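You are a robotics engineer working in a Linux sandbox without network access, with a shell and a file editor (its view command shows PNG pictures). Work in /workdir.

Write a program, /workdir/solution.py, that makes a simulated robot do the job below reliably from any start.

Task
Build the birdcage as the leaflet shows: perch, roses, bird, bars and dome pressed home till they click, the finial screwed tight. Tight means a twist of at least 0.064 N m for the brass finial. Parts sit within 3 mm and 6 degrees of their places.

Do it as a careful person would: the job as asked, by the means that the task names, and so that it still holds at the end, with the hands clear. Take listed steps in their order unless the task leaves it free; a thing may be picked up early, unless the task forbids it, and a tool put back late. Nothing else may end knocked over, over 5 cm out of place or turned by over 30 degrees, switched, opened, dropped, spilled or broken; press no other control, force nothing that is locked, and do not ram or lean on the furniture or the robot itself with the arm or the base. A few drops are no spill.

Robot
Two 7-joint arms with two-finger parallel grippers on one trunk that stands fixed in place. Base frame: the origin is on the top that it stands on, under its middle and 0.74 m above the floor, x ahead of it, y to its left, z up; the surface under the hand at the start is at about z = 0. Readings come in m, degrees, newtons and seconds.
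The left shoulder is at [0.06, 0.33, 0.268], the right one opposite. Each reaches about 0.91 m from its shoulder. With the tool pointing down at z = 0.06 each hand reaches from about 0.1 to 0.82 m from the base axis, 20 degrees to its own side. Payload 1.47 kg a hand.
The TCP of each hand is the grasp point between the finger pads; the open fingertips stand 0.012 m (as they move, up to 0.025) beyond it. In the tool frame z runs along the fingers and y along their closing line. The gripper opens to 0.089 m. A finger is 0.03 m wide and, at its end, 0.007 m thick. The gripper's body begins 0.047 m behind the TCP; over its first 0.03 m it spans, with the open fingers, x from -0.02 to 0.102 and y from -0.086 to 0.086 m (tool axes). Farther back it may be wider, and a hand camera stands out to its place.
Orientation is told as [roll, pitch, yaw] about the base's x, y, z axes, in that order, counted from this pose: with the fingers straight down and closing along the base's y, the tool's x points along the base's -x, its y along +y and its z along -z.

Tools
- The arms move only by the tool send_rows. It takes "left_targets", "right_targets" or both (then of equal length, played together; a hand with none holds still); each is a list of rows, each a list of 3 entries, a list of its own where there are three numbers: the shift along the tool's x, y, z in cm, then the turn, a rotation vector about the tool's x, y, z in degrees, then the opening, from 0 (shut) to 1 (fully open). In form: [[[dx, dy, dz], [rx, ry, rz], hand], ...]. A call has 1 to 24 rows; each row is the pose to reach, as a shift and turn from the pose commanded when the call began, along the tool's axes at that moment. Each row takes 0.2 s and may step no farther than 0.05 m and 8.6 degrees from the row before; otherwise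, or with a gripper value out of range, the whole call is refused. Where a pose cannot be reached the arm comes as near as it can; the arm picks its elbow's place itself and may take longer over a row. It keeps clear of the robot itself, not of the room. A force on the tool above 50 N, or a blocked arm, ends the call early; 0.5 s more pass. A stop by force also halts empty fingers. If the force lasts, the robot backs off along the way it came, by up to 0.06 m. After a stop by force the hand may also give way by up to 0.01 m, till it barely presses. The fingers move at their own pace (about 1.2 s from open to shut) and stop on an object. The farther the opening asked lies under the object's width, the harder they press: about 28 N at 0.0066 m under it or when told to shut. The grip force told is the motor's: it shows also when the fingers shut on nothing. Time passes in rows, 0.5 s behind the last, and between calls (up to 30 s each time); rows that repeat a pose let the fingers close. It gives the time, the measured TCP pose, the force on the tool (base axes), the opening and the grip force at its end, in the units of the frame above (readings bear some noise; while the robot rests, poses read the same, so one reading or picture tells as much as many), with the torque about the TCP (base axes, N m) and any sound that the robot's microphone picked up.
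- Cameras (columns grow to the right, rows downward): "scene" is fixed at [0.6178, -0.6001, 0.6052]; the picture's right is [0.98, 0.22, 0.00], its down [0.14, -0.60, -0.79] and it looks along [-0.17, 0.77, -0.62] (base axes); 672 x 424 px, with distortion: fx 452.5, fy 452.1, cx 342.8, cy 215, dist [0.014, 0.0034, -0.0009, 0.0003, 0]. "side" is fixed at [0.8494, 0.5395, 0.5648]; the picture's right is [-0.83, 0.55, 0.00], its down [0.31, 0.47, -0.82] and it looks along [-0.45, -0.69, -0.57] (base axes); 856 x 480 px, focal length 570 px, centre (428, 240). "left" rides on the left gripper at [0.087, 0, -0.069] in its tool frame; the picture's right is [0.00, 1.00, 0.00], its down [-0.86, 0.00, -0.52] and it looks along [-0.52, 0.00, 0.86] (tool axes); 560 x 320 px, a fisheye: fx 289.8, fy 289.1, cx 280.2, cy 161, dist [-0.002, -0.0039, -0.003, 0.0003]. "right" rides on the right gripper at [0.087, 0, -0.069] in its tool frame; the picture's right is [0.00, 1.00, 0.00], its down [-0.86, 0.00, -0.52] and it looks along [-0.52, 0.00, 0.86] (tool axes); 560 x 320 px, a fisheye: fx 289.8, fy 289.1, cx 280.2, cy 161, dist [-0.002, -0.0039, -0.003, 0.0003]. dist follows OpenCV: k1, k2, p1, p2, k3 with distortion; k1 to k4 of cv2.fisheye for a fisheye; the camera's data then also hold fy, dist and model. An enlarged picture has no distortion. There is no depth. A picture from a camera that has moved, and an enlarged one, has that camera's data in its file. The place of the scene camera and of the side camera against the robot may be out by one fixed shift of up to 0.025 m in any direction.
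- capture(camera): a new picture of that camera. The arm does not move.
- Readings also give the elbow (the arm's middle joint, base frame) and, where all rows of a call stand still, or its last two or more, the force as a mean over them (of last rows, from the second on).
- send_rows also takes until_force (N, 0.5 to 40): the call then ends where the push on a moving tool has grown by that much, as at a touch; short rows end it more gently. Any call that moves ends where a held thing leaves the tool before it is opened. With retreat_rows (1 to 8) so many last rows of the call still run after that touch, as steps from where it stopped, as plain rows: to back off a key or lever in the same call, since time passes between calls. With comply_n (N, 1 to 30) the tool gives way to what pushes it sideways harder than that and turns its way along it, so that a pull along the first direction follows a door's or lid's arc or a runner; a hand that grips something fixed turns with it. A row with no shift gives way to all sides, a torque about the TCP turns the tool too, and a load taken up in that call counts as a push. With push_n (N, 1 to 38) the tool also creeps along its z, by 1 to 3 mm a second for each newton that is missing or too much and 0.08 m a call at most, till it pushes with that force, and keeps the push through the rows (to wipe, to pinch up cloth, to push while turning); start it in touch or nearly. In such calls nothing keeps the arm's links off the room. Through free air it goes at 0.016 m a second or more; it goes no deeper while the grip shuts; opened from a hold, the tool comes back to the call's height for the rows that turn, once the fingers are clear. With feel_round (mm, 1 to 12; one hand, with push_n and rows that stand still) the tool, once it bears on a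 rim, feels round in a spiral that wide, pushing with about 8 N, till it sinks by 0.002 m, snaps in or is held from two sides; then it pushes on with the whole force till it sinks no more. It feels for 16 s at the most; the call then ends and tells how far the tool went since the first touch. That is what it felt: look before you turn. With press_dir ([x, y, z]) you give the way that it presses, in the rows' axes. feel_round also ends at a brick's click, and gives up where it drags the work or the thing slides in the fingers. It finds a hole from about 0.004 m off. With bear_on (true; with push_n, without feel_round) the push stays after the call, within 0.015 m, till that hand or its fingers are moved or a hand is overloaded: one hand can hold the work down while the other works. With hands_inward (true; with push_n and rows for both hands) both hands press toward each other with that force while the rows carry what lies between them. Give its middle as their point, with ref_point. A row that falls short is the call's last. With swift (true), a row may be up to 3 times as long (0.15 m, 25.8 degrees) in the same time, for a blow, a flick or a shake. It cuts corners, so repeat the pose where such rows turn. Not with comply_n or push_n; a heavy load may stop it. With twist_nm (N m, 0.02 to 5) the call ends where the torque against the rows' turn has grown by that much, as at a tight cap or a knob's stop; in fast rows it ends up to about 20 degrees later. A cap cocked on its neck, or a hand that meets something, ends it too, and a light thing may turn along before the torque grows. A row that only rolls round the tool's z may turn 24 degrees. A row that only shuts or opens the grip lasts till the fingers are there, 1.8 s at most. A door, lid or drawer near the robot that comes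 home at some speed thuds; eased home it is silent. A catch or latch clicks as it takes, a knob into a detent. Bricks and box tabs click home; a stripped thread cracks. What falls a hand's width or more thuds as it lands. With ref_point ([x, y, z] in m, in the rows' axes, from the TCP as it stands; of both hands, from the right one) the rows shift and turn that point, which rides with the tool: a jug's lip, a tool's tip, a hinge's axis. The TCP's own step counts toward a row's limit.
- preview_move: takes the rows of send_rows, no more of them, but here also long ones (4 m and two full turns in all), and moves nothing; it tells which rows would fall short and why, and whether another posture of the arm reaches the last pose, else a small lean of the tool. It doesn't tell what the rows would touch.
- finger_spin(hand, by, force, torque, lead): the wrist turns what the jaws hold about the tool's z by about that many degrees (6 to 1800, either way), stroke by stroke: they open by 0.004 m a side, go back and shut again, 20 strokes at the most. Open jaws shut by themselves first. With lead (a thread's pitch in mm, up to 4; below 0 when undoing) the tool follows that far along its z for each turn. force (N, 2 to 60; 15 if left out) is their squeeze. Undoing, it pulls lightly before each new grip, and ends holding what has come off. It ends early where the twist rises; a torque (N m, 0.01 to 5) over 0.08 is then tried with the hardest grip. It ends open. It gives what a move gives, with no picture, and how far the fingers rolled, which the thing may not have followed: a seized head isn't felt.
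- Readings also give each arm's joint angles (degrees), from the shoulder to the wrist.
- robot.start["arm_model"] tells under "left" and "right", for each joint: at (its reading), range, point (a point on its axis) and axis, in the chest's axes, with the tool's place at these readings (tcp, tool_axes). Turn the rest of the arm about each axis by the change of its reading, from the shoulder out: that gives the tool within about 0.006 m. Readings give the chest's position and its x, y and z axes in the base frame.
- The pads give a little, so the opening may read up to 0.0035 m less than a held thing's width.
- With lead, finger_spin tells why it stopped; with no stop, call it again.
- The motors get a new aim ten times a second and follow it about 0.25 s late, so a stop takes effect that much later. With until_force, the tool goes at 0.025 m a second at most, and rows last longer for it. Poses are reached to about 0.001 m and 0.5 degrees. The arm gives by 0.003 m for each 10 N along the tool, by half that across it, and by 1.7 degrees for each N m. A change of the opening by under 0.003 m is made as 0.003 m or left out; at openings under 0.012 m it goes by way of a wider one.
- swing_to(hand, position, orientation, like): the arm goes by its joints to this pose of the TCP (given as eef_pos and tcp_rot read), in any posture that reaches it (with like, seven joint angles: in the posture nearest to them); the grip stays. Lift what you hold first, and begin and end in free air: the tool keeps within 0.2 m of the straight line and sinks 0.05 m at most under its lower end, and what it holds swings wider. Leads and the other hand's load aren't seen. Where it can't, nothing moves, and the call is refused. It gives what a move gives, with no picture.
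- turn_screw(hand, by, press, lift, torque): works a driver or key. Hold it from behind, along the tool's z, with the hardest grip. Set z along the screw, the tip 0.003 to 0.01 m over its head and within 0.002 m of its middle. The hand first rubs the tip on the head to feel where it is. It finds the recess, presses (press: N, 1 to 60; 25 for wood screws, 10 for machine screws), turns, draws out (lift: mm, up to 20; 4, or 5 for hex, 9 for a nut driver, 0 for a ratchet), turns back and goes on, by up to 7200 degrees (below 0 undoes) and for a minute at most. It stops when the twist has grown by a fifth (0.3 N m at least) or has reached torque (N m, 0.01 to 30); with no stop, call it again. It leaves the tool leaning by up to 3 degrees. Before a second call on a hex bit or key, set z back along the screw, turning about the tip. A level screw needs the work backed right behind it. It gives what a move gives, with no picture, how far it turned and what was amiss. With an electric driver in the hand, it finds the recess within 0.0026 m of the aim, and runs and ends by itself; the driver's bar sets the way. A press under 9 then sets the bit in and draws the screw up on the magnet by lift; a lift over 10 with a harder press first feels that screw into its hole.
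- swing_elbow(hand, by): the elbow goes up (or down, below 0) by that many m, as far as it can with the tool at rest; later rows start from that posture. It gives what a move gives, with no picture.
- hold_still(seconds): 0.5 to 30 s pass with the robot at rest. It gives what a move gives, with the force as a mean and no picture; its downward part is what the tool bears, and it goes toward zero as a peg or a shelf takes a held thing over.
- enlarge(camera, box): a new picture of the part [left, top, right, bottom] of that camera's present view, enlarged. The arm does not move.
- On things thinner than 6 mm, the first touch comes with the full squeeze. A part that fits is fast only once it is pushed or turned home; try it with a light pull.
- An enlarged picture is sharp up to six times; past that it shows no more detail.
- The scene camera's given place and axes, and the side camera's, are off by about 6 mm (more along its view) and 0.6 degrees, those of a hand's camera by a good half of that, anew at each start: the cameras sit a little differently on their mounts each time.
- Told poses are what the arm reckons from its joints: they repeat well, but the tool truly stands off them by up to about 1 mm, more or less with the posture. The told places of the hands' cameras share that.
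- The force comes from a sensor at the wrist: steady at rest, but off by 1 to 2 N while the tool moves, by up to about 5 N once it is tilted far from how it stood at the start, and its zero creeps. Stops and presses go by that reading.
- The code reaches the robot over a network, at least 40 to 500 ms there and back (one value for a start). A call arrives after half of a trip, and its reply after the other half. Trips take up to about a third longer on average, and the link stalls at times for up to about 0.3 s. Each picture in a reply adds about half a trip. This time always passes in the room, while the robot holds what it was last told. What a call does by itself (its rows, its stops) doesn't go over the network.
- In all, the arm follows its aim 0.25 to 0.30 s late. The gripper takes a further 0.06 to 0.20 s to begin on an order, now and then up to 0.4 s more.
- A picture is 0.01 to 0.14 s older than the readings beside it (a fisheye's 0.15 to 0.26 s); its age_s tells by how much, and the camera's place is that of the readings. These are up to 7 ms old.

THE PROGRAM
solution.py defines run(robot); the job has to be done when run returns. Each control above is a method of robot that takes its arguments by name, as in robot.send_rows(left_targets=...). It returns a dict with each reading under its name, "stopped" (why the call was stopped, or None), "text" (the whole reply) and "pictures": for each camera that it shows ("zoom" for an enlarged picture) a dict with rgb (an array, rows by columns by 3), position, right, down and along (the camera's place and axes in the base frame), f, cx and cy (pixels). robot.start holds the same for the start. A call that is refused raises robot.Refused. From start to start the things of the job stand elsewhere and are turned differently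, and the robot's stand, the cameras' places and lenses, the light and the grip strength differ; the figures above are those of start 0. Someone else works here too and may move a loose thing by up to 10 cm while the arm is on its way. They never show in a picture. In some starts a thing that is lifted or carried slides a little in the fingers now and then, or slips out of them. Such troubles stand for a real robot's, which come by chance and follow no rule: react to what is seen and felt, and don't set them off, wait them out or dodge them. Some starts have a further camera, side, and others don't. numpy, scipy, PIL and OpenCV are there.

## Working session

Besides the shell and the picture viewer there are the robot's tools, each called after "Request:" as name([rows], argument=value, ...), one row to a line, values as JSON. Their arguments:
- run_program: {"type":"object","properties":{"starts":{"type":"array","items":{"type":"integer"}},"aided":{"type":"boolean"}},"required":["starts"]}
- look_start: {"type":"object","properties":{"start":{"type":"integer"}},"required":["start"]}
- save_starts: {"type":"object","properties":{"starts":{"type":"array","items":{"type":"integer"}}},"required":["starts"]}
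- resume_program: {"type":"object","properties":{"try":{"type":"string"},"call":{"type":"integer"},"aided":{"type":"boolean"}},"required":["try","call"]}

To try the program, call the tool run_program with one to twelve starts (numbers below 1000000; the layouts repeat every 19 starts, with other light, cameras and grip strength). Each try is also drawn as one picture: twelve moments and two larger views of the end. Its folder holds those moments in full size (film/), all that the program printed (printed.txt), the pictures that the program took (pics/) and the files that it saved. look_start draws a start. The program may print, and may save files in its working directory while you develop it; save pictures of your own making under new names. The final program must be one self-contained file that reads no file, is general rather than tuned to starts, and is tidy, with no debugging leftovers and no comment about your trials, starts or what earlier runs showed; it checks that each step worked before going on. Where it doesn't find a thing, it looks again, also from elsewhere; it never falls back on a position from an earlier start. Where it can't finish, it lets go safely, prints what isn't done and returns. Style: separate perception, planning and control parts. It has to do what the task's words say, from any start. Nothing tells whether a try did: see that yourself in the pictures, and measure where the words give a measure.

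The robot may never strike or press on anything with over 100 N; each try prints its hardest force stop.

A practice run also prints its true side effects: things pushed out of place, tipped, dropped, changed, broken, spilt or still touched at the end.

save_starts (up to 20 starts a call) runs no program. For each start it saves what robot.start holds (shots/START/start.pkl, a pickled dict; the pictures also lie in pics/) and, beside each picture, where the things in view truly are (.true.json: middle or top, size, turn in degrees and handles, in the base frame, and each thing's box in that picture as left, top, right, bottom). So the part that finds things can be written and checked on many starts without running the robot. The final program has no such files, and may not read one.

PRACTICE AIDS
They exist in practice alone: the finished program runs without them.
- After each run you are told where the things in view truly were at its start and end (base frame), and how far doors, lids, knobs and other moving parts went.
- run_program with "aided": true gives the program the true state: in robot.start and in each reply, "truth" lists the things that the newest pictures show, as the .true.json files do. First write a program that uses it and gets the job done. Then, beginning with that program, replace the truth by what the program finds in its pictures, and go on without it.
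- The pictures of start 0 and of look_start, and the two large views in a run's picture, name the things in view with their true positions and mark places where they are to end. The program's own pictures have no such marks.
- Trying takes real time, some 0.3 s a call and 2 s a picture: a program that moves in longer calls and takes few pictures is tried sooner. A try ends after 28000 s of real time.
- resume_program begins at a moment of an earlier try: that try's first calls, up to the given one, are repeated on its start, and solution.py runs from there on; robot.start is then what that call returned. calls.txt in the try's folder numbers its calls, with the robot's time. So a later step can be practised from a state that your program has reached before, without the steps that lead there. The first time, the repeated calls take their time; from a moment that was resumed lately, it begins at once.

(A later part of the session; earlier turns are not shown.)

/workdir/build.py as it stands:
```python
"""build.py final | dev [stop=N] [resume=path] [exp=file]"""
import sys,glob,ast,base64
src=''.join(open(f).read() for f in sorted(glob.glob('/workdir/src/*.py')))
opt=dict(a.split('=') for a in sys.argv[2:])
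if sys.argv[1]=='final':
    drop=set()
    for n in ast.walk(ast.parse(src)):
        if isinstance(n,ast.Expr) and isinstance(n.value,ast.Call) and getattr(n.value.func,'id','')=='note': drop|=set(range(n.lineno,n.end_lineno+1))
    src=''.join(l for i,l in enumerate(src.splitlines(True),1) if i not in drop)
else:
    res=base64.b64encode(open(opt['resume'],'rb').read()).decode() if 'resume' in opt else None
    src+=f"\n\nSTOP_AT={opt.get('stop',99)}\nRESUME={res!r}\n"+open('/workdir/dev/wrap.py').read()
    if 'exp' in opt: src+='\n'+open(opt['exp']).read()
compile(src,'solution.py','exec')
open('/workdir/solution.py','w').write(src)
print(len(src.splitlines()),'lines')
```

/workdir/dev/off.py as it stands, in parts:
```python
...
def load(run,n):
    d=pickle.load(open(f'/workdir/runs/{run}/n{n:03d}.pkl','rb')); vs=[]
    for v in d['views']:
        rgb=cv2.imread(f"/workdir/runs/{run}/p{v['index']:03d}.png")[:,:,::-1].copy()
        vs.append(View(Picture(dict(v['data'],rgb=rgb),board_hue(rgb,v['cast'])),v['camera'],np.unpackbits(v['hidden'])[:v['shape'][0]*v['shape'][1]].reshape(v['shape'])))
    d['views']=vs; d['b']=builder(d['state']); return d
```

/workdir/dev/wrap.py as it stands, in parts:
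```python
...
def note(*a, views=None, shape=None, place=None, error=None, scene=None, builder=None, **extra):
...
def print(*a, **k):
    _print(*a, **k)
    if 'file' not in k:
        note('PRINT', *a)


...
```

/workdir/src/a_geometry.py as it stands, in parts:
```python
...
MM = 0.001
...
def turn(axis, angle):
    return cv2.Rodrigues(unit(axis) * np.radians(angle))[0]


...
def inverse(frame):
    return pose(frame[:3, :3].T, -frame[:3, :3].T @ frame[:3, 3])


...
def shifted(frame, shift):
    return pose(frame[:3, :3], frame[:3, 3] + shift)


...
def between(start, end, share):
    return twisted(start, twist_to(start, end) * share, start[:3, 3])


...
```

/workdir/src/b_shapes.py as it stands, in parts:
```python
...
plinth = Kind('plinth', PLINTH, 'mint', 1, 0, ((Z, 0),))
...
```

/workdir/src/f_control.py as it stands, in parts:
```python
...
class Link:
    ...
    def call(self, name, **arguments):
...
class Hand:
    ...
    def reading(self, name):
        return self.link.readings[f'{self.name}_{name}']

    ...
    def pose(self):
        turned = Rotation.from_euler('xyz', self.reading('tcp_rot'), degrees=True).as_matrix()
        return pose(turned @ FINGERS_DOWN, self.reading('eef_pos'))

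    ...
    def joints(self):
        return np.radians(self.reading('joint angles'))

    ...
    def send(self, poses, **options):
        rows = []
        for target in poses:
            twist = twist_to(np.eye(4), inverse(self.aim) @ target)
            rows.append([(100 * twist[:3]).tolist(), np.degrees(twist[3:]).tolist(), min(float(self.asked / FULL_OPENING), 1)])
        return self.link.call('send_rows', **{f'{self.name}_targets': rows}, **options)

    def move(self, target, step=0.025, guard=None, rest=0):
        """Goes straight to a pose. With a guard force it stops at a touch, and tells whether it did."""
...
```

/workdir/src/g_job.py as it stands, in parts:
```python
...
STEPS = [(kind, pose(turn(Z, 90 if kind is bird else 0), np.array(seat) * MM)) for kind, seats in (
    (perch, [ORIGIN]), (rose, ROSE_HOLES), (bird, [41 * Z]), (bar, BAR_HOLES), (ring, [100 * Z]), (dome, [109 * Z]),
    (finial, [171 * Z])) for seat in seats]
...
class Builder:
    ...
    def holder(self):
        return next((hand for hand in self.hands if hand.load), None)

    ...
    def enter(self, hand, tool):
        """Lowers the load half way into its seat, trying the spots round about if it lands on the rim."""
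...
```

Request:
run_program(starts=[0,7,10,2,16,5])

```text
start 0: the program ran to its end; ended at 403 s after 235 calls; force stops 0; side effects: none; picture: runs/024_start0/film.png
truly, at the start (base frame, m): green cage ring middle [0.475, -0.205, 0.024], turned 90.0 degrees; turned perch middle [0.535, -0.073, 0.019], turned 60.0 degrees; china bluebird middle [0.547, 0.015, 0.021], turned 158.0 degrees; mauve paper rose middle [0.404, -0.096, 0.022], turned -78.0 degrees; mauve paper rose middle [0.299, 0.14, 0.022], turned 21.0 degrees; cage bar middle [0.345, -0.125, 0.076], turned 90.0 degrees; cage bar middle [0.345, -0.17, 0.076], turned 90.0 degrees; cage bar middle [0.345, -0.215, 0.076], turned 90.0 degrees; cage bar middle [0.345, -0.26, 0.076], turned 90.0 degrees; cage bar middle [0.345, 0.125, 0.076], turned 90.0 degrees; cage bar middle [0.345, 0.17, 0.076], turned 90.0 degrees; cage bar middle [0.345, 0.215, 0.076], turned 90.0 degrees; cage bar middle [0.345, 0.26, 0.076], turned 90.0 degrees; wire dome middle [0.46, 0.205, 0.05], turned 90.0 degrees; brass finial middle [0.546, 0.258, 0.025], turned 126.0 degrees; green cage plinth middle [0.38, 0.0, 0.02], turned 90.0 degrees
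truly, at the end (base frame, m): green cage ring middle [0.475, -0.205, 0.024], turned 90.0 degrees; turned perch middle [0.38, 0.0, 0.043], turned -113.0 degrees; china bluebird middle [0.547, 0.015, 0.021], turned 158.0 degrees; mauve paper rose middle [0.401, -0.021, 0.03], turned 178.0 degrees; mauve paper rose middle [0.299, 0.14, 0.022], turned 21.0 degrees; cage bar middle [0.345, -0.125, 0.076], turned 90.0 degrees; cage bar middle [0.345, -0.17, 0.076], turned 90.0 degrees; cage bar middle [0.345, -0.215, 0.076], turned 90.0 degrees; cage bar middle [0.345, -0.26, 0.076], turned 90.0 degrees; cage bar middle [0.345, 0.125, 0.076], turned 90.0 degrees; cage bar middle [0.345, 0.17, 0.076], turned 90.0 degrees; cage bar middle [0.345, 0.215, 0.076], turned 90.0 degrees; cage bar middle [0.345, 0.26, 0.076], turned 90.0 degrees; wire dome middle [0.46, 0.205, 0.05], turned 90.0 degrees; brass finial middle [0.546, 0.258, 0.025], turned 126.0 degrees
There is no room to take the rose.
There is no room to take the rose.
There is no room to take the rose.
There is no room to take the rose.
There is no room to take the rose.
Not fitted: rose, bird, bar, bar, bar, bar, bar, bar, bar, bar, ring, dome, finial.
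built 2 time 403 cpu 62

start 7: the program ran to its end; ended at 1895 s after 850 calls; force stops 0; side effects: none; picture: runs/024_start7/film.png
truly, at the start (base frame, m): green cage ring middle [0.475, -0.205, 0.024], turned 90.0 degrees; turned perch middle [0.531, -0.039, 0.019], turned 139.0 degrees; china bluebird middle [0.481, -0.071, 0.021], turned 96.0 degrees; mauve paper rose middle [0.486, 0.005, 0.022], turned 115.0 degrees; mauve paper rose middle [0.525, 0.116, 0.026], turned 90.0 degrees; cage bar middle [0.345, -0.125, 0.076], turned 90.0 degrees; cage bar middle [0.345, -0.17, 0.076], turned 90.0 degrees; cage bar middle [0.345, -0.215, 0.076], turned 90.0 degrees; cage bar middle [0.345, -0.26, 0.076], turned 90.0 degrees; cage bar middle [0.345, 0.125, 0.076], turned 90.0 degrees; cage bar middle [0.345, 0.17, 0.076], turned 90.0 degrees; cage bar middle [0.345, 0.215, 0.076], turned 90.0 degrees; cage bar middle [0.345, 0.26, 0.076], turned 90.0 degrees; wire dome middle [0.46, 0.205, 0.05], turned 90.0 degrees; brass finial middle [0.484, 0.291, 0.025], turned 4.0 degrees; green cage plinth middle [0.38, 0.0, 0.02], turned 90.0 degrees
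truly, at the end (base frame, m): green cage ring middle [0.378, 0.001, 0.133], turned 93.0 degrees; turned perch middle [0.378, 0.001, 0.043], turned 135.0 degrees; china bluebird middle [0.38, 0.003, 0.079], turned 49.0 degrees; mauve paper rose middle [0.408, 0.004, 0.03], turned 178.0 degrees; mauve paper rose middle [0.379, -0.028, 0.03], turned 2.0 degrees; cage bar middle [0.329, 0.017, 0.077], turned -28.0 degrees; cage bar middle [0.402, -0.045, 0.077], turned -43.0 degrees; cage bar middle [0.395, 0.051, 0.077], turned 63.0 degrees; cage bar middle [0.355, 0.048, 0.077], turned -57.0 degrees; cage bar middle [0.425, 0.025, 0.077], turned 48.0 degrees; cage bar middle [0.428, -0.015, 0.077], turned 137.0 degrees; cage bar middle [0.362, -0.048, 0.077], turned 63.0 degrees; cage bar middle [0.332, -0.022, 0.077], turned 122.0 degrees; wire dome middle [0.378, 0.001, 0.169], turned 138.0 degrees; brass finial middle [0.378, 0.001, 0.213], turned 153.0 degrees
The birdcage is built.
built 15 time 1895 cpu 70

start 10: the program ran to its end; ended at 1482 s after 968 calls; force stops 0; side effects: none; picture: runs/024_start10/film.png
truly, at the start (base frame, m): green cage ring middle [0.475, -0.205, 0.024], turned 90.0 degrees; turned perch middle [0.553, 0.018, 0.019], turned 179.0 degrees; china bluebird middle [0.48, -0.068, 0.021], turned 78.0 degrees; mauve paper rose middle [0.541, 0.213, 0.022], turned -83.0 degrees; mauve paper rose middle [0.55, 0.114, 0.022], turned 125.0 degrees; cage bar middle [0.345, -0.125, 0.076], turned 90.0 degrees; cage bar middle [0.345, -0.17, 0.076], turned 90.0 degrees; cage bar middle [0.345, -0.215, 0.076], turned 90.0 degrees; cage bar middle [0.345, -0.26, 0.076], turned 90.0 degrees; cage bar middle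 [0.345, 0.125, 0.076], turned 90.0 degrees; cage bar middle [0.345, 0.17, 0.076], turned 90.0 degrees; cage bar middle [0.345, 0.215, 0.076], turned 90.0 degrees; cage bar middle [0.345, 0.26, 0.076], turned 90.0 degrees; wire dome middle [0.46, 0.205, 0.05], turned 90.0 degrees; brass finial middle [0.544, 0.379, 0.014], turned -155.0 degrees; green cage plinth middle [0.38, 0.0, 0.02], turned 90.0 degrees
truly, at the end (base frame, m): green cage ring middle [0.381, 0.001, 0.133], turned -44.0 degrees; turned perch middle [0.38, 0.001, 0.043], turned 145.0 degrees; china bluebird middle [0.38, 0.003, 0.079], turned 90.0 degrees; mauve paper rose middle [0.401, -0.02, 0.03], turned -132.0 degrees; mauve paper rose middle [0.401, 0.022, 0.03], turned -159.0 degrees; cage bar middle [0.361, -0.048, 0.077], turned 61.0 degrees; cage bar middle [0.401, -0.047, 0.077], turned -60.0 degrees; cage bar middle [0.429, -0.019, 0.077], turned 95.0 degrees; cage bar middle [0.332, -0.02, 0.077], turned 76.0 degrees; cage bar middle [0.4, 0.049, 0.077], turned 163.0 degrees; cage bar middle [0.428, 0.021, 0.077], turned 100.0 degrees; cage bar middle [0.36, 0.048, 0.077], turned -105.0 degrees; cage bar middle [0.332, 0.02, 0.077], turned -75.0 degrees; wire dome middle [0.381, 0.001, 0.169], turned 91.0 degrees; brass finial middle [0.419, -0.142, 0.02], turned 108.0 degrees
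The bar slipped out of the fingers.
The finial slipped out of the fingers.
The birdcage is built.
built 15 time 1482 cpu 130

start 2: the program ran to its end; ended at 579 s after 312 calls; force stops 0; side effects: none; picture: runs/024_start2/film.png
truly, at the start (base frame, m): green cage ring middle [0.475, -0.205, 0.024], turned 90.0 degrees; turned perch middle [0.531, -0.114, 0.019], turned 160.0 degrees; china bluebird middle [0.553, -0.008, 0.021], turned -157.0 degrees; mauve paper rose middle [0.563, 0.181, 0.022], turned -148.0 degrees; mauve paper rose middle [0.525, 0.116, 0.026], turned 90.0 degrees; cage bar middle [0.345, -0.125, 0.076], turned 90.0 degrees; cage bar middle [0.345, -0.17, 0.076], turned 90.0 degrees; cage bar middle [0.345, -0.215, 0.076], turned 90.0 degrees; cage bar middle [0.345, -0.26, 0.076], turned 90.0 degrees; cage bar middle [0.345, 0.125, 0.076], turned 90.0 degrees; cage bar middle [0.345, 0.17, 0.076], turned 90.0 degrees; cage bar middle [0.345, 0.215, 0.076], turned 90.0 degrees; cage bar middle [0.345, 0.26, 0.076], turned 90.0 degrees; wire dome middle [0.46, 0.205, 0.05], turned 90.0 degrees; brass finial middle [0.464, 0.351, 0.014], turned -95.0 degrees; green cage plinth middle [0.38, 0.0, 0.02], turned 90.0 degrees
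truly, at the end (base frame, m): green cage ring middle [0.475, -0.205, 0.024], turned 90.0 degrees; turned perch middle [0.38, 0.0, 0.043], turned 66.0 degrees; china bluebird middle [0.553, -0.008, 0.021], turned -156.0 degrees; mauve paper rose middle [0.563, 0.181, 0.022], turned -148.0 degrees; mauve paper rose middle [0.4, -0.021, 0.03], turned 42.0 degrees; cage bar middle [0.345, -0.125, 0.076], turned 90.0 degrees; cage bar middle [0.345, -0.17, 0.076], turned 90.0 degrees; cage bar middle [0.345, -0.215, 0.076], turned 90.0 degrees; cage bar middle [0.345, -0.26, 0.076], turned 90.0 degrees; cage bar middle [0.345, 0.125, 0.076], turned 90.0 degrees; cage bar middle [0.345, 0.17, 0.076], turned 90.0 degrees; cage bar middle [0.345, 0.215, 0.076], turned 90.0 degrees; cage bar middle [0.345, 0.26, 0.076], turned 90.0 degrees; wire dome middle [0.46, 0.205, 0.05], turned 90.0 degrees; brass finial middle [0.464, 0.351, 0.014], turned -95.0 degrees
No rose is to be seen.
No rose is to be seen.
No rose is to be seen.
No rose is to be seen.
No rose is to be seen.
Not fitted: rose, bird, bar, bar, bar, bar, bar, bar, bar, bar, ring, dome, finial.
built 2 time 579 cpu 107

start 16: the program ran to its end; ended at 551 s after 352 calls; force stops 0; side effects: none; picture: runs/024_start16/film.png
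truly, at the start (base frame, m): green cage ring middle [0.475, -0.105, 0.024], turned 90.0 degrees; turned perch middle [0.494, -0.006, 0.019], turned -92.0 degrees; china bluebird middle [0.524, 0.044, 0.021], turned 152.0 degrees; mauve paper rose middle [0.559, 0.295, 0.022], turned -168.0 degrees; mauve paper rose middle [0.387, 0.198, 0.022], turned -104.0 degrees; cage bar middle [0.345, -0.025, 0.076], turned 90.0 degrees; cage bar middle [0.345, -0.07, 0.076], turned 90.0 degrees; cage bar middle [0.345, -0.115, 0.076], turned 90.0 degrees; cage bar middle [0.345, -0.16, 0.076], turned 90.0 degrees; cage bar middle [0.345, 0.225, 0.076], turned 90.0 degrees; cage bar middle [0.345, 0.27, 0.076], turned 90.0 degrees; cage bar middle [0.345, 0.315, 0.076], turned 90.0 degrees; cage bar middle [0.345, 0.36, 0.076], turned 90.0 degrees; wire dome middle [0.46, 0.305, 0.05], turned 90.0 degrees; brass finial middle [0.462, 0.476, 0.014], turned -26.0 degrees; pink project board middle [0.43, 0.1, 0.014], turned 90.0 degrees
truly, at the end (base frame, m): green cage ring middle [0.476, -0.103, 0.024], turned 89.0 degrees; turned perch middle [0.381, 0.101, 0.043], turned -21.0 degrees; china bluebird middle [0.525, 0.045, 0.021], turned 152.0 degrees; mauve paper rose middle [0.562, 0.289, 0.021], turned -171.0 degrees; mauve paper rose middle [0.401, 0.081, 0.03], turned -115.0 degrees; cage bar middle [0.346, -0.022, 0.076], turned 90.0 degrees; cage bar middle [0.346, -0.067, 0.076], turned 89.0 degrees; cage bar middle [0.346, -0.112, 0.076], turned 89.0 degrees; cage bar middle [0.345, -0.157, 0.076], turned 90.0 degrees; cage bar middle [0.342, 0.224, 0.076], turned 104.0 degrees; cage bar middle [0.349, 0.273, 0.076], turned 90.0 degrees; cage bar middle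 [0.349, 0.318, 0.076], turned 90.0 degrees; cage bar middle [0.349, 0.363, 0.076], turned 90.0 degrees; wire dome middle [0.463, 0.307, 0.05], turned 90.0 degrees; brass finial middle [0.462, 0.476, 0.014], turned -26.0 degrees; birdcage leaflet middle [0.166, -0.032, 0.133], turned 89.0 degrees
The rose is not where it was seen.
The left hand met something on its way in.
No rose is to be seen.
No rose is to be seen.
No rose is to be seen.
No rose is to be seen.
No rose is to be seen.
Not fitted: rose, bird, bar, bar, bar, bar, bar, bar, bar, bar, ring, dome, finial.
built 2 time 551 cpu 132

start 5: the program ran to its end; ended at 642 s after 367 calls; force stops 0; side effects: none; picture: runs/024_start5/film.png
truly, at the start (base frame, m): green cage ring middle [0.475, -0.205, 0.024], turned 90.0 degrees; turned perch middle [0.432, -0.106, 0.019], turned -121.0 degrees; china bluebird middle [0.486, -0.117, 0.021], turned -8.0 degrees; mauve paper rose middle [0.554, 0.05, 0.022], turned -31.0 degrees; mauve paper rose middle [0.388, 0.107, 0.022], turned 164.0 degrees; cage bar middle [0.345, -0.125, 0.076], turned 90.0 degrees; cage bar middle [0.345, -0.17, 0.076], turned 90.0 degrees; cage bar middle [0.345, -0.215, 0.076], turned 90.0 degrees; cage bar middle [0.345, -0.26, 0.076], turned 90.0 degrees; cage bar middle [0.345, 0.125, 0.076], turned 90.0 degrees; cage bar middle [0.345, 0.17, 0.076], turned 90.0 degrees; cage bar middle [0.345, 0.215, 0.076], turned 90.0 degrees; cage bar middle [0.345, 0.26, 0.076], turned 90.0 degrees; wire dome middle [0.486, 0.176, 0.05], turned 162.0 degrees; brass finial middle [0.329, 0.364, 0.009], turned 110.0 degrees; green cage plinth middle [0.38, 0.0, 0.02], turned 90.0 degrees
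truly, at the end (base frame, m): green cage ring middle [0.475, -0.205, 0.024], turned 90.0 degrees; turned perch middle [0.377, 0.001, 0.043], turned -175.0 degrees; china bluebird middle [0.486, -0.117, 0.021], turned -8.0 degrees; mauve paper rose middle [0.423, 0.277, 0.021], turned -83.0 degrees; mauve paper rose middle [0.388, 0.107, 0.022], turned 164.0 degrees; cage bar middle [0.345, -0.125, 0.076], turned 90.0 degrees; cage bar middle [0.345, -0.17, 0.076], turned 90.0 degrees; cage bar middle [0.345, -0.215, 0.076], turned 90.0 degrees; cage bar middle [0.345, -0.26, 0.076], turned 90.0 degrees; cage bar middle [0.345, 0.125, 0.076], turned 90.0 degrees; cage bar middle [0.345, 0.17, 0.076], turned 90.0 degrees; cage bar middle [0.345, 0.215, 0.076], turned 90.0 degrees; cage bar middle [0.345, 0.26, 0.076], turned 90.0 degrees; wire dome middle [0.486, 0.176, 0.05], turned 162.0 degrees; brass finial middle [0.329, 0.364, 0.009], turned 110.0 degrees
The rose did not click.
The rose did not click.
The rose did not click.
The rose did not click.
The rose did not click.
Not fitted: rose, rose, bird, bar, bar, bar, bar, bar, bar, bar, bar, ring, dome, finial.
built 1 time 642 cpu 41
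```

```bash
cd /workdir; ./L 024_start7 | grep -v ' press ' | tail -60
```

```text
right_ft_torque: [0.12, 0.18, -0.01]
right_grip_width: 0.0889
right_gripper_force: 0.1
right_joint angles: [35.2, -28.8, -39.7, 125.2, -18.1, 78.3, -56.8]
right_elbow: [-0.007, -0.4183, 0.544]
chest position: [0.0002, 0.0, 0.268]
chest axes: [[1.0, 0.0, 0.0], [0.0, 1.0, 0.0], [0.0, 0.0, 1.0]]
fingers rolled: 900.0
strokes: 6
 845 1761.1 70 spun [0.3801 0.0023 0.2322] [0.0, -0.04, -0.02] [-0.2 -0.5 0.2]
 846 1822.9 70 finger_spin None [] time_s: 1822.9
left_eef_pos: [0.3816, 0.0028, 0.2314]
left_tcp_rot: [0.0, 0.3, 36.8]
left_ft_force: [0.0, 0.1, 1.3]
left_mean force: [-0.19, -0.16, 1.17]
left_ft_torque: [-0.02, -0.03, 0.0]
left_grip_width: 0.0361
left_gripper_force: 0.0
left_joint angles: [24.6, -2.2, 20.5, 118.7, 1.2, 63.4, -98.6]
left_elbow: [0.0869, 0.2971, 0.5628]
right_eef_pos: [0.4195, -0.4199, 0.3001]
right_tcp_rot: [-0.2, 0.2, -120.3]
right_ft_force: [1.3, -0.3, -0.6]
right_mean force: [1.1, -0.39, -0.52]
right_ft_torque: [0.03, 0.19, -0.01]
right_grip_width: 0.0889
right_gripper_force: 0.0
right_joint angles: [35.1, -28.8, -39.7, 125.2, -18.1, 78.3, -56.8]
right_elbow: [-0.007, -0.4183, 0.544]
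chest position: [0.0002, 0.0, 0.268]
chest axes: [[1.0, 0.0, 0.0], [0.0, 1.0, 0.0], [0.0, 0.0, 1.0]]
fingers rolled: 725.0
strokes: 6
 846 1822.9 70 spun [0.3816 0.0028 0.2314] [-0.02, -0.03, 0.0] [-0.1 -0.4 0.8]
 847 1889.2 70 finger_spin None [] time_s: 1889.2
left_eef_pos: [0.3799, 0.0019, 0.2302]
left_tcp_rot: [0.8, -0.1, 67.6]
left_ft_force: [-0.6, 0.3, 1.3]
left_mean force: [-0.4, 0.06, 1.04]
left_ft_torque: [-0.04, -0.13, -0.01]
left_grip_width: 0.0361
left_gripper_force: 0.2
left_joint angles: [24.0, -1.6, 21.4, 118.1, 0.9, 64.2, -67.4]
left_elbow: [0.0891, 0.2961, 0.562]
right_eef_pos: [0.4195, -0.4199, 0.3001]
right_tcp_rot: [-0.2, 0.2, -120.3]
right_ft_force: [1.2, -0.5, -0.2]
right_mean force: [1.11, -0.54, -0.25]
right_ft_torque: [0.06, 0.19, -0.01]
right_grip_width: 0.0889
right_gripper_force: 0.1
right_joint angles: [35.1, -28.8, -39.7, 125.2, -18.0, 78.3, -56.8]
right_elbow: [-0.007, -0.4183, 0.544]
chest position: [0.0002, 0.0, 0.268]
chest axes: [[1.0, 0.0, 0.0], [0.0, 1.0, 0.0], [0.0, 0.0, 1.0]]
fingers rolled: 749.0
strokes: 6
 847 1889.2 70 spun [0.3799 0.0019 0.2302] [-0.04, -0.13, -0.01] [-0.7 -0.2 0.8]
 850 1895.2 70 PRINT The birdcage is built.
 850 1895.2 70 PRINT built 15 time 1895 cpu 70
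```

View /workdir/runs/024_start7/film.png

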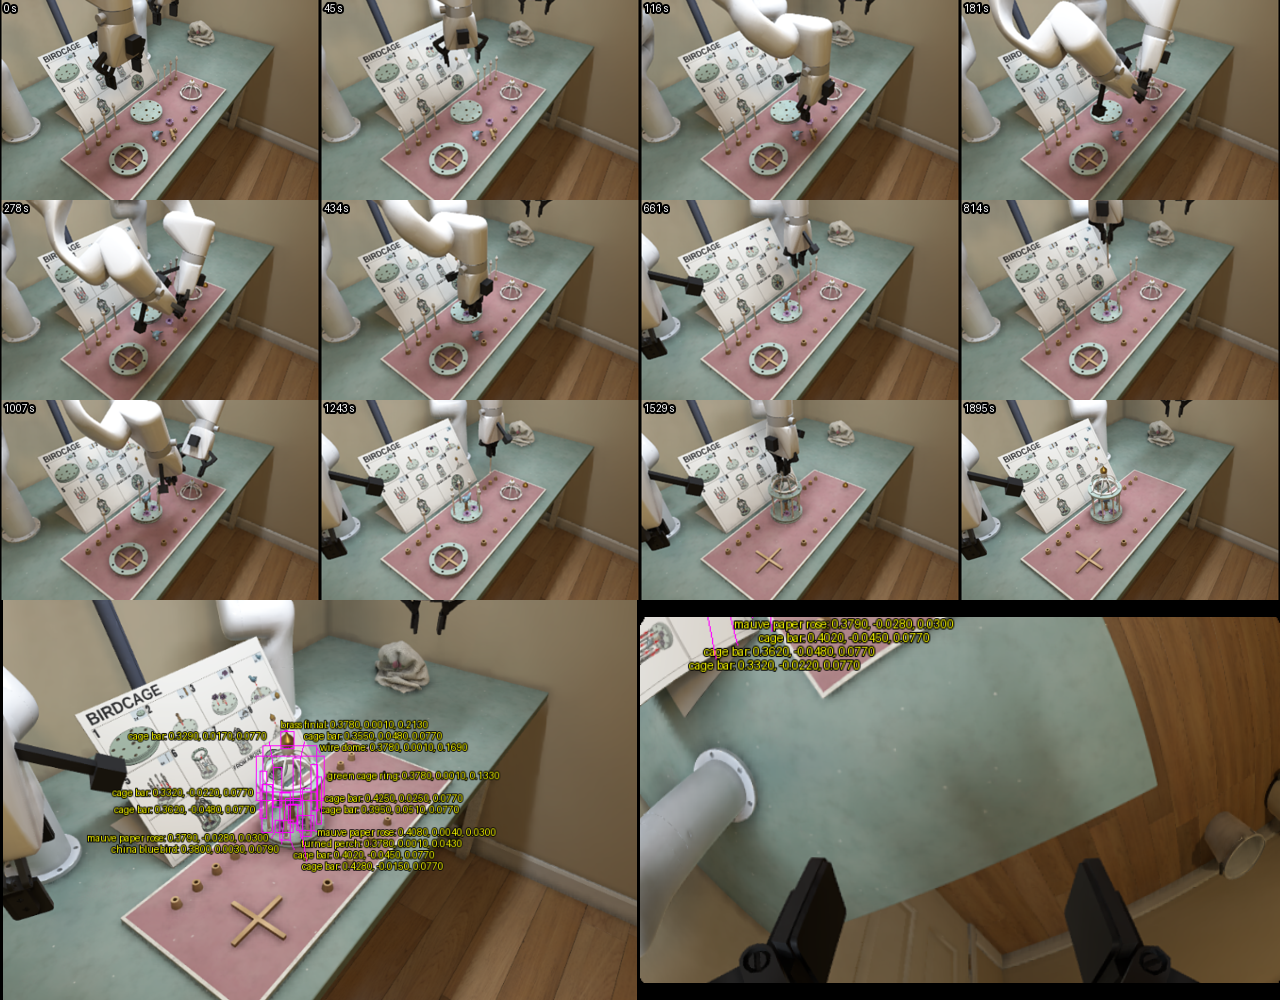

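```bash
cd /workdir; grep -v -E '^(right_|chest|left_elbow|left_joint|left_mean|        )' runs/024_start7/log.txt | grep -v route | awk '/step 12/{p=1} p' | tr -s ' ' | cut -c1-200 | head -120
```

```text
 729 1415.9 63 step 12
 733 1424.1 63 inspect ring True 0.4757 [ 0.4752 -0.2052 0.0239] [ 0.0017 -0.0009 1. ] [056]
 733 1424.1 63 pick right 1 True [ 0.4754 -0.1546 0.0454] [-0.0017 0.0009 -1. ] 0.0318
 737 1431.1 64 inspect ring True 0.4757 [ 0.4752 -0.2053 0.0237] [ 0.0073 -0.0001 1. ] [057]
 741 1439.9 64 grasp 0 0.0187 28 [0.4 0. 0.2]
 744 1443.5 64 gauge ring 0.70472205 [ 0.668 0.7319 0.4804 -0.1069 0.1069 0.2804] [0. 0. 0. 0. 0. 0.] [058]
 752 1457.5 64 sight 0.77817446 [-0.73 -1.1 -0.82 -0.04 0.1 0.27] [059]
 752 1457.5 64 ready
 754 1463.2 64 peck [0. 0. 0.] 6.285 [0.2 0.6 0.3] [-0.1 0.64 3.76]
 755 1464.7 64 press [0.1 0.5 0.1] [ 0.1 0.2 -1. 0. 0. 0. ]
 756 1466.1 64 press [0. 0.3 0. ] [-0.1 0. -2.3 0. 0. 0. ]
 757 1467.5 64 press [-0.2 0.3 0.1] [-0.1 0. -2.3 0. 0. 0. ]
 758 1468.9 64 press [-0.4 0.4 2.4] [-0.1 0.1 -2.6 -0.21 0.07 -0. ]
 759 1470.3 64 press [-0.5 -0.2 5. ] [ 0.1 0.3 -2.7 -0.21 0.07 -0.1 ]
 760 1471.7 64 press [-0.4 1. 6.6] [ 0. -0.1 -2.7 -0.07 0.07 -0. ]
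 761 1473.2 64 press [0.3 1.3 7.6] [-0.2 -0.1 -2.7 0. 0. 0. ]
 762 1474.6 64 press [-0.6 0.2 9.1] [ 0.1 0. -2.8 0.07 0.07 0. ]
 763 1476.2 64 pressed False [-0.33 0.56 1.01]
 765 1480.2 64 step 13
 770 1489.1 65 inspect dome True 0.5315 [0.4615 0.2053 0.0513] [-0.0132 0.0013 0.9999] [060]
 770 1489.1 65 pick left 1 True [0.461 0.2054 0.0953] [ 0.0132 -0.0013 -0.9999] 0.034
 774 1495.5 65 inspect dome True 0.5315 [0.4615 0.2054 0.0513] [-0.0131 0.0018 0.9999] [061]
 778 1504.5 65 grasp 0 0.022 28.1 [ 0.1 -0.7 0.1]
 781 1508.0 65 gauge dome 0.68707484 [-0.0984 -0.1737 0.7293 0.1553 -0.1927 -0.277 ] [0. 0. 0. 0. 0. 0.] [062]
 788 1526.4 66 sight 0.8914673 [ 0.37 0.61 1.19 0. -0.05 1.03] [063]
 788 1526.4 66 ready
 790 1532.2 66 peck [0. 0. 0.] 4.674 [-0.1 0.4 2.9] [0.16 0.17 2.33]
 791 1533.6 66 press [ 0.4 -0.7 4.5] [-0.3 0.3 -0.1 -0.1004 -0.1998 -0.0009]
 792 1535.0 66 press [ 0.1 -0.4 5.7] [-0.3 0.4 -0.2 -0.1004 -0.1998 -0.0009]
 793 1536.5 66 press [0.6 0.8 7.4] [-0.4 0.2 -0.2 -0.1004 -0.1998 -0.0009]
 794 1537.9 66 press [-0.4 0.7 9. ] [-0.2 0.2 -0.2 -0.2004 -0.1997 -0.0007]
 795 1539.3 66 press [-0.1 -0.4 10.3] [-0.2 0.3 -0.3 -0.3004 -0.1995 -0.0005]
 796 1540.8 66 press [ 0.5 0.6 11.4] [-0.2 -0.1 -0.3 -0.0003 -0.2 -0.001 ]
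 797 1542.2 66 press [-0.3 -0.5 12.8] [ 0. 0.4 -0.3 -0.2002 -0.0997 -0.0003]
 798 1543.6 66 press [ 0.5 0.1 14.1] [-0.2 0.3 -0.4 -0.2002 -0.0997 -0.0003]
 799 1545.1 66 press [ 0.1 0.7 15.9] [-0.2 0. -0.4 -0.1001 -0.0999 0.0996]
 800 1546.5 66 press [-0.1 -0.2 17. ] [-0.1 0.2 -0.4 -0.1002 -0.0998 -0.0004]
 801 1547.9 66 press [ 0.3 0.3 18.4] [-0.3 0.2 -0.4 -0.1004 -0.1998 -0.0009]
 802 1549.3 66 press [ 0.1 0.8 19.7] [ 0. -0.1 -0.5 0.0002 0.2 0.1011]
 803 1550.8 66 press [-0.5 -0.1 21.2] [ 0.4 0. -0.7 0. 0. 0. ]
 804 1552.2 66 send_rows None ['heard: snap'] 
 804 1552.2 66 press [ 1.3 -1.6 21.5] [-0.4 0.6 -1.2 -0.1 -0.1 0.1]
 805 1554.8 66 pressed True [-0.3145 0.7903 0.8259]
 807 1558.5 66 step 14
 811 1569.7 67 inspect finial True 0.6232 [0.4848 0.2917 0.0248] [-0.0003 -0.0014 1. ] [064]
 811 1569.7 68 pick left 0 True [0.4848 0.2917 0.0392] [ 0.0003 0.0014 -1. ] 0.036
 815 1578.7 68 inspect finial True 0.6232 [0.4849 0.2918 0.0245] [ 0.0003 -0.0006 1. ] [065]
 819 1587.6 68 grasp 0 0.0235 28.2 [0.2 0.4 0.9]
 833 1617.3 69 gauge finial 0.953798 [-0.1346 -0.1314 0.4171 0.0042 -0.3083 0.1391] [-0.6602 0.049 -0.1518 0.0019 -0.0229 -0.0009] [066]
 841 1634.2 70 sight 0.63762456 [ 0.2241 0.404 0.6061 0.0499 0.019 -0.0302] [067]
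 841 1634.2 70 ready
 843 1640.0 70 peck [0. 0. 0.] 3.482 [-2.6 0.6 6.5] [ 0.08 -0.6 5.52]
 844 1699.7 70 finger_spin None [] time_s: 1699.7
left_eef_pos: [0.3815, 0.0022, 0.2323]
left_tcp_rot: [0.6, 0.5, -17.5]
left_ft_force: [-0.2, 0.3, 0.8]
left_ft_torque: [-0.06, -0.06, -0.01]
left_grip_width: 0.0352
left_gripper_force: 0.1
fingers rolled: 930.0
strokes: 6
 844 1699.7 70 spun [0.3815 0.0022 0.2323] [-0.06, -0.06, -0.01] [-0.3 -0.2 0.3]
 845 1761.1 70 finger_spin None [] time_s: 1761.1
left_eef_pos: [0.3801, 0.0023, 0.2322]
left_tcp_rot: [-0.1, 0.5, -17.8]
left_ft_force: [-0.1, 0.0, 0.7]
left_ft_torque: [0.0, -0.04, -0.02]
left_grip_width: 0.0352
left_gripper_force: 0.1
fingers rolled: 900.0
strokes: 6
 845 1761.1 70 spun [0.3801 0.0023 0.2322] [0.0, -0.04, -0.02] [-0.2 -0.5 0.2]
 846 1822.9 70 finger_spin None [] time_s: 1822.9
left_eef_pos: [0.3816, 0.0028, 0.2314]
left_tcp_rot: [0.0, 0.3, 36.8]
left_ft_force: [0.0, 0.1, 1.3]
left_ft_torque: [-0.02, -0.03, 0.0]
left_grip_width: 0.0361
left_gripper_force: 0.0
fingers rolled: 725.0
strokes: 6
 846 1822.9 70 spun [0.3816 0.0028 0.2314] [-0.02, -0.03, 0.0] [-0.1 -0.4 0.8]
 847 1889.2 70 finger_spin None [] time_s: 1889.2
left_eef_pos: [0.3799, 0.0019, 0.2302]
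left_tcp_rot: [0.8, -0.1, 67.6]
left_ft_force: [-0.6, 0.3, 1.3]
left_ft_torque: [-0.04, -0.13, -0.01]
left_grip_width: 0.0361
left_gripper_force: 0.2
fingers rolled: 749.0
strokes: 6
 847 1889.2 70 spun [0.3799 0.0019 0.2302] [-0.04, -0.13, -0.01] [-0.7 -0.2 0.8]
 850 1895.2 70 PRINT The birdcage is built.
 850 1895.2 70 PRINT built 15 time 1895 cpu 70
```

```bash
cd /workdir; grep -v -E '^(right_|chest|left_elbow|left_joint|left_mean|        )' runs/024_start10/log.txt | grep -v route | grep -v ' press ' | awk '/step 13/{p=1} p' | tr -s ' ' | cut -c1-200 | head -120; tail -12 runs/024_start7/calls.txt | cut -c1-400
```

```text
 803 1200.0 87 step 13
 808 1206.8 88 inspect dome True 0.6164 [0.4598 0.2046 0.0512] [0.0075 0.0073 0.9999] [064]
 808 1206.8 88 pick left 0 True [0.4601 0.2049 0.0952] [-0.0075 -0.0073 -0.9999] 0.034
 812 1210.9 88 inspect dome True 0.6164 [0.4598 0.2046 0.051 ] [0.0072 0.0077 0.9999] [065]
 816 1217.8 88 grasp 0 0.0212 28.2 [ 0.1 -0.3 0.1]
 819 1220.5 88 gauge dome 0.6917677 [ 0.2079 -0.0004 0.5086 0.0472 0.1085 -0.0096] [0. 0. 0. 0. 0. 0.] [066]
 826 1231.4 89 sight 0.8258883 [ 1.23 -0.01 1.26 -0.01 -0. 0.45] [067]
 826 1231.4 89 ready
 828 1235.7 89 peck [0. 0. 0.] 4.946 [-0.5 0. 2.6] [ 0.3 -0.35 2.05]
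 844 1252.0 89 send_rows None ['heard: snap'] 
 845 1254.4 89 pressed True [-0.0001 0.2414 0.6536]
 847 1257.0 89 step 14
 851 1262.5 90 inspect finial True 0.7142 [0.5439 0.3787 0.0135] [-0.0015 0.0004 1. ] [068]
 851 1262.5 91 pick left 1 True [0.5439 0.3787 0.0279] [ 0.0015 -0.0004 -1. ] 0.036
 855 1269.3 91 inspect finial True 0.7142 [0.5439 0.3786 0.0137] [-0.002 0.0001 1. ] [069]
 859 1275.8 91 grasp 0 0.0236 28 [-0.1 -0.2 0.7]
 862 1282.7 91 swing_to stopped (left hand): the held thing left the tool; the commanded pose is now the measured one ['heard: thud'] 
 862 1282.7 91 PRINT The finial slipped out of the fingers.
 862 1282.7 91 step 14
 894 1304.8 98 survey [070]
 894 1304.8 98 step 14 surveyed
 898 1318.8 100 inspect finial True 0.4959 [0.5167 0.0058 0.0199] [ 0.1638 0.7963 -0.5823] [071]
 901 1322.8 100 inspect finial True 0.4959 [0.5166 0.0058 0.02 ] [ 0.1568 0.8085 -0.5672] [072]
 901 1322.8 105 pick left 38 False [0.5125 0.0067 0.0448] [ 0.0918 -0.5838 -0.8067] 0.032
 906 1338.3 105 inspect finial True 0.4959 [0.5166 0.0059 0.0202] [ 0.1544 0.8221 -0.5481] [073]
 910 1345.0 105 grasp 0 0.024 28.1 [-0.5 -0.7 1.3]
 914 1355.3 106 send_rows stopped in row 21 (left hand): the force on the tool changed by as much as was asked; the commanded pose now lies on the row's line, as far along as the tool got [] 
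 920 1379.0 121 inspect finial True 0.7423 [0.5243 0.283 0.0199] [-0.3514 0.732 -0.5837] [074]
 920 1379.0 128 pick left 21 False [0.5317 0.2687 0.0427] [-0.106 0.1288 -0.986 ] 0.036
 924 1391.7 128 inspect finial True 0.7423 [0.524 0.2829 0.02 ] [-0.3605 0.7399 -0.5679] [075]
 928 1398.4 128 grasp 0 0.024 28.3 [-0.3 0.2 0.8]
 936 1410.6 129 handover 0.96625024 [ 0.6945 0.2778 -0.1925 0.1836 -0.1582 -0.528 ] [076]
 940 1417.4 129 grasp 0 0.0232 27.7 [ 1.7 -1.5 0. ]
 954 1441.8 130 gauge finial 0.9165317 [ 0.3024 -0.1004 -0.2747 0.565 -0.6957 0.1055] [ 0.1519 -0.0308 -0.2504 -0.0046 0.0053 -0.0059] [077]
 962 1454.0 130 sight 0.6271175 [ 0.2618 0.2568 0.588 -0.0199 0.125 0.303 ] [078]
 962 1454.0 130 ready
 964 1458.4 130 send_rows stopped in row 10 (right hand): the force on the tool changed by as much as was asked; the commanded pose now lies on the row's line, as far along as the tool got [] 
 964 1458.4 130 peck [0. 0. 0.] 0.09101 [0.1 0. 1. ] [-0.01 0.71 8.91]
 965 1477.1 130 finger_spin the grip shut on nothing ['heard: thud'] time_s: 1477.1
left_eef_pos: [0.4199, 0.4197, 0.2999]
left_tcp_rot: [0.1, 0.1, 120.3]
left_ft_force: [0.2, -0.1, 0.5]
left_ft_torque: [0.04, 0.05, 0.0]
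left_grip_width: 0.0884
left_gripper_force: 0.0
heard: thud
fingers rolled: 60.0
strokes: 1
stopped: the grip shut on nothing
 965 1477.1 130 spun [0.3802 0.001 0.2353] [0.17, -0.04, 0.0] [-0.3 0. 0.4]
 968 1482.4 130 PRINT The birdcage is built.
 968 1482.4 130 PRINT built 15 time 1482 cpu 130
839 1632.7 s swing_to
840 1634.2 s hold_still
841 1634.7 s enlarge
842 1637.0 s send_rows
843 1640.0 s send_rows
844 1699.7 s finger_spin
845 1761.1 s finger_spin
846 1822.9 s finger_spin
847 1889.2 s finger_spin
848 1890.6 s send_rows
849 1892.6 s send_rows
850 1895.2 s swing_to
```

```bash
cd /workdir; cat dev/e1.py; ls runs/024_start7/state_08*; python3 - <<'E'
import pickle
s=pickle.load(open('runs/024_start7/state_0841.pkl','rb'))
print(s['start']['arm_model']['left']['range'], s['readings']['left_joint angles'])
E
cat > dev/e2.py <<'E'
def truth(b, names=('brass finial', 'china bluebird', 'wire dome')):
    r = b.link.call('capture', camera='scene')
    for t in r.get('truth', []):
        if t.get('name') in names:
            note('   T', {k: v for k, v in t.items() if k in ('name', 'middle', 'turn', 'turn_deg', 'yaw', 'turned')} if 0 else {k: v for k, v in t.items() if k not in ('box', 'size')})


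def experiment(b):
    hand = b.holder()
    goal = b.scene.plinth.place @ STEPS[-1][1]
    tool = shifted(hand.aim, goal[:3, 3] - (hand.aim @ hand.load.place)[:3, 3])
    grip = hand.load.place
    def rolled_by(t, a):
        return t @ grip @ pose(turn(Z, -a)) @ inverse(grip)
    j7 = np.degrees(hand.joints[6])
    note('j7', j7)
    # roll back to the start of a long stroke
    start = rolled_by(tool, -140 - j7)
    hand.move(shifted(start, 0.034 * Z))
    note('j7', np.degrees(hand.joints[6]))
    b.enter(hand, start)
    truth(b)
    for stroke in range(12):
        base = shifted(start, (hand.pose[2, 3] - start[2, 3]) * Z)
        hand.move(shifted(base, -5 * MM * Z), step=2 * MM, rest=1)
        note('loaded', hand.push, (hand.pose[:3, 3] - start[:3, 3]) / MM, hand.reading('ft_torque'))
        done = False
        for k in range(5):
            a0 = hand.aim
            rows = [rolled_by(a0, 8 * (i + 1)) for i in range(7)]
            r = hand.send(rows, twist_nm=0.1)
            hand.aim = rows[-1]
            note('roll', stroke, np.degrees(hand.joints[6]), hand.push, (hand.pose[:3, 3] - start[:3, 3]) / MM, str(hand.reading('ft_torque')), hand.opening)
            if r['stopped']:
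                note(r['text'])
                hand.aim = hand.pose
                done = True
                break
        if done:
            truth(b)
            for k in range(40):
                a0 = shifted(hand.aim, (-5 * MM * Z) if k == 0 else 0)
                rows = [rolled_by(a0, 2)] * 3
                if hand.joints[6] > 2.9: break
                r = hand.send(rows)
                hand.aim = rows[-1]
                note('tight', np.degrees(hand.joints[6]), hand.push, (hand.pose[:3, 3] - start[:3, 3]) / MM, str(hand.reading('ft_torque')), hand.opening)
                if k % 5 == 4: truth(b)
            break
        hand.move(hand.pose, step=2 * MM)
        z = hand.pose[2, 3]
        hand.grip(0.032)
        truth(b)
        back = shifted(start, (z - start[2, 3]) * Z)
        hand.send([between(hand.aim, hand.aim, 0) @ grip @ pose(turn(Z, 20 * (i + 1))) @ inverse(grip) for i in range(7)])
        hand.aim = hand.aim @ grip @ pose(turn(Z, 140)) @ inverse(grip)
        hand.send([hand.aim @ grip @ pose(turn(Z, 20 * (i + 1))) @ inverse(grip) for i in range(7)])
        hand.aim = hand.aim @ grip @ pose(turn(Z, 140)) @ inverse(grip)
        hand.grip(0)
    hand.grip(0.034)
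    truth(b)
E
python3 build.py dev resume=runs/024_start7/state_0841.pkl exp=dev/e2.py
```

```text
def experiment(b):
    rows=[]
    for h,p,yaw in ((b.hands[1],(0.38,0,0.085),-120),(b.hands[0],(0.40,-0.04,0.16),60),(b.hands[0],(0.36,0.02,0.07),190)):
        b.work_with(h,fingers_down(np.array(p)+0.03*Z,yaw)); T=fingers_down(p,yaw)
        def err(): return twist_to(h.aim,h.pose)/spread(1,1)
        for i in range(10):
            T2=shifted(T,np.r_[np.random.uniform(-1,1,2)*MM,0]) if i>4 else T
            h.move(shifted(T2,(3*heading(i*72)+6*Z)*MM)); h.move(T2,step=3*MM,rest=1); e=[err()]
            for k in range(2): h.shift(-2.5*MM*Z,step=MM,guard=8); e.append(err())
            rows.append(np.array(e))
        h.shift(0.04*Z)
    pickle.dump(rows,open('rows.pkl','wb'))
runs/024_start7/state_0807.pkl
runs/024_start7/state_0841.pkl
[[-175.0, 175.0], [-116.0, 118.0], [-175.0, 175.0], [-3.0, 181.0], [-175.0, 175.0], [-95.0, 178.0], [-175.0, 175.0]] [54.8, -3.5, -9.1, 115.2, -0.1, 68.3, -121.3]
2070 lines
```

```bash
cd /workdir; python3 - <<'E'
s=open('dev/e2.py').read()
s=s.replace("""    start = rolled_by(tool, -140 - j7)
""","""    start = rolled_by(tool, j7 - 140)
    hand.move(shifted(rolled_by(tool, (j7 - 140) / 2), 0.034 * Z))
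""").replace("hand.joints[6] > 2.9","hand.joints[6] < -2.9")
open('dev/e2.py','w').write(s)
E
python3 build.py dev resume=runs/024_start7/state_0841.pkl exp=dev/e2.py
```

```text
2071 lines
```

Request:
resume_program(try="024_start7", call=841, aided=true)

```text
start 7: the program ran to its end; ended at 1909 s after 145 calls; force stops 0; side effects: none; picture: runs/025_start7/film.png
truly, at the start (base frame, m): green cage ring middle [0.475, -0.205, 0.024], turned 90.0 degrees; turned perch middle [0.531, -0.039, 0.019], turned 139.0 degrees; china bluebird middle [0.481, -0.071, 0.021], turned 96.0 degrees; mauve paper rose middle [0.486, 0.005, 0.022], turned 115.0 degrees; mauve paper rose middle [0.525, 0.116, 0.026], turned 90.0 degrees; cage bar middle [0.345, -0.125, 0.076], turned 90.0 degrees; cage bar middle [0.345, -0.17, 0.076], turned 90.0 degrees; cage bar middle [0.345, -0.215, 0.076], turned 90.0 degrees; cage bar middle [0.345, -0.26, 0.076], turned 90.0 degrees; cage bar middle [0.345, 0.125, 0.076], turned 90.0 degrees; cage bar middle [0.345, 0.17, 0.076], turned 90.0 degrees; cage bar middle [0.345, 0.215, 0.076], turned 90.0 degrees; cage bar middle [0.345, 0.26, 0.076], turned 90.0 degrees; wire dome middle [0.46, 0.205, 0.05], turned 90.0 degrees; brass finial middle [0.484, 0.291, 0.025], turned 4.0 degrees; green cage plinth middle [0.38, 0.0, 0.02], turned 90.0 degrees
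truly, at the end (base frame, m): green cage ring middle [0.38, 0.002, 0.133], turned 75.0 degrees; turned perch middle [0.38, 0.002, 0.043], turned 116.0 degrees; china bluebird middle [0.382, 0.003, 0.079], turned 30.0 degrees; mauve paper rose middle [0.409, -0.005, 0.03], turned 160.0 degrees; mauve paper rose middle [0.371, -0.026, 0.03], turned -16.0 degrees; cage bar middle [0.338, 0.033, 0.077], turned -47.0 degrees; cage bar middle [0.387, -0.05, 0.077], turned -62.0 degrees; cage bar middle [0.411, 0.043, 0.077], turned 44.0 degrees; cage bar middle [0.373, 0.053, 0.077], turned -75.0 degrees; cage bar middle [0.431, 0.009, 0.077], turned 29.0 degrees; cage bar middle [0.421, -0.03, 0.077], turned 118.0 degrees; cage bar middle [0.348, -0.04, 0.077], turned 45.0 degrees; cage bar middle [0.328, -0.005, 0.077], turned 103.0 degrees; wire dome middle [0.38, 0.002, 0.169], turned 120.0 degrees; brass finial middle [0.38, 0.002, 0.213], turned 36.0 degrees; green cage plinth middle [0.38, 0.002, 0.02], turned 30.0 degrees
built 14 time 1908 cpu 2
```

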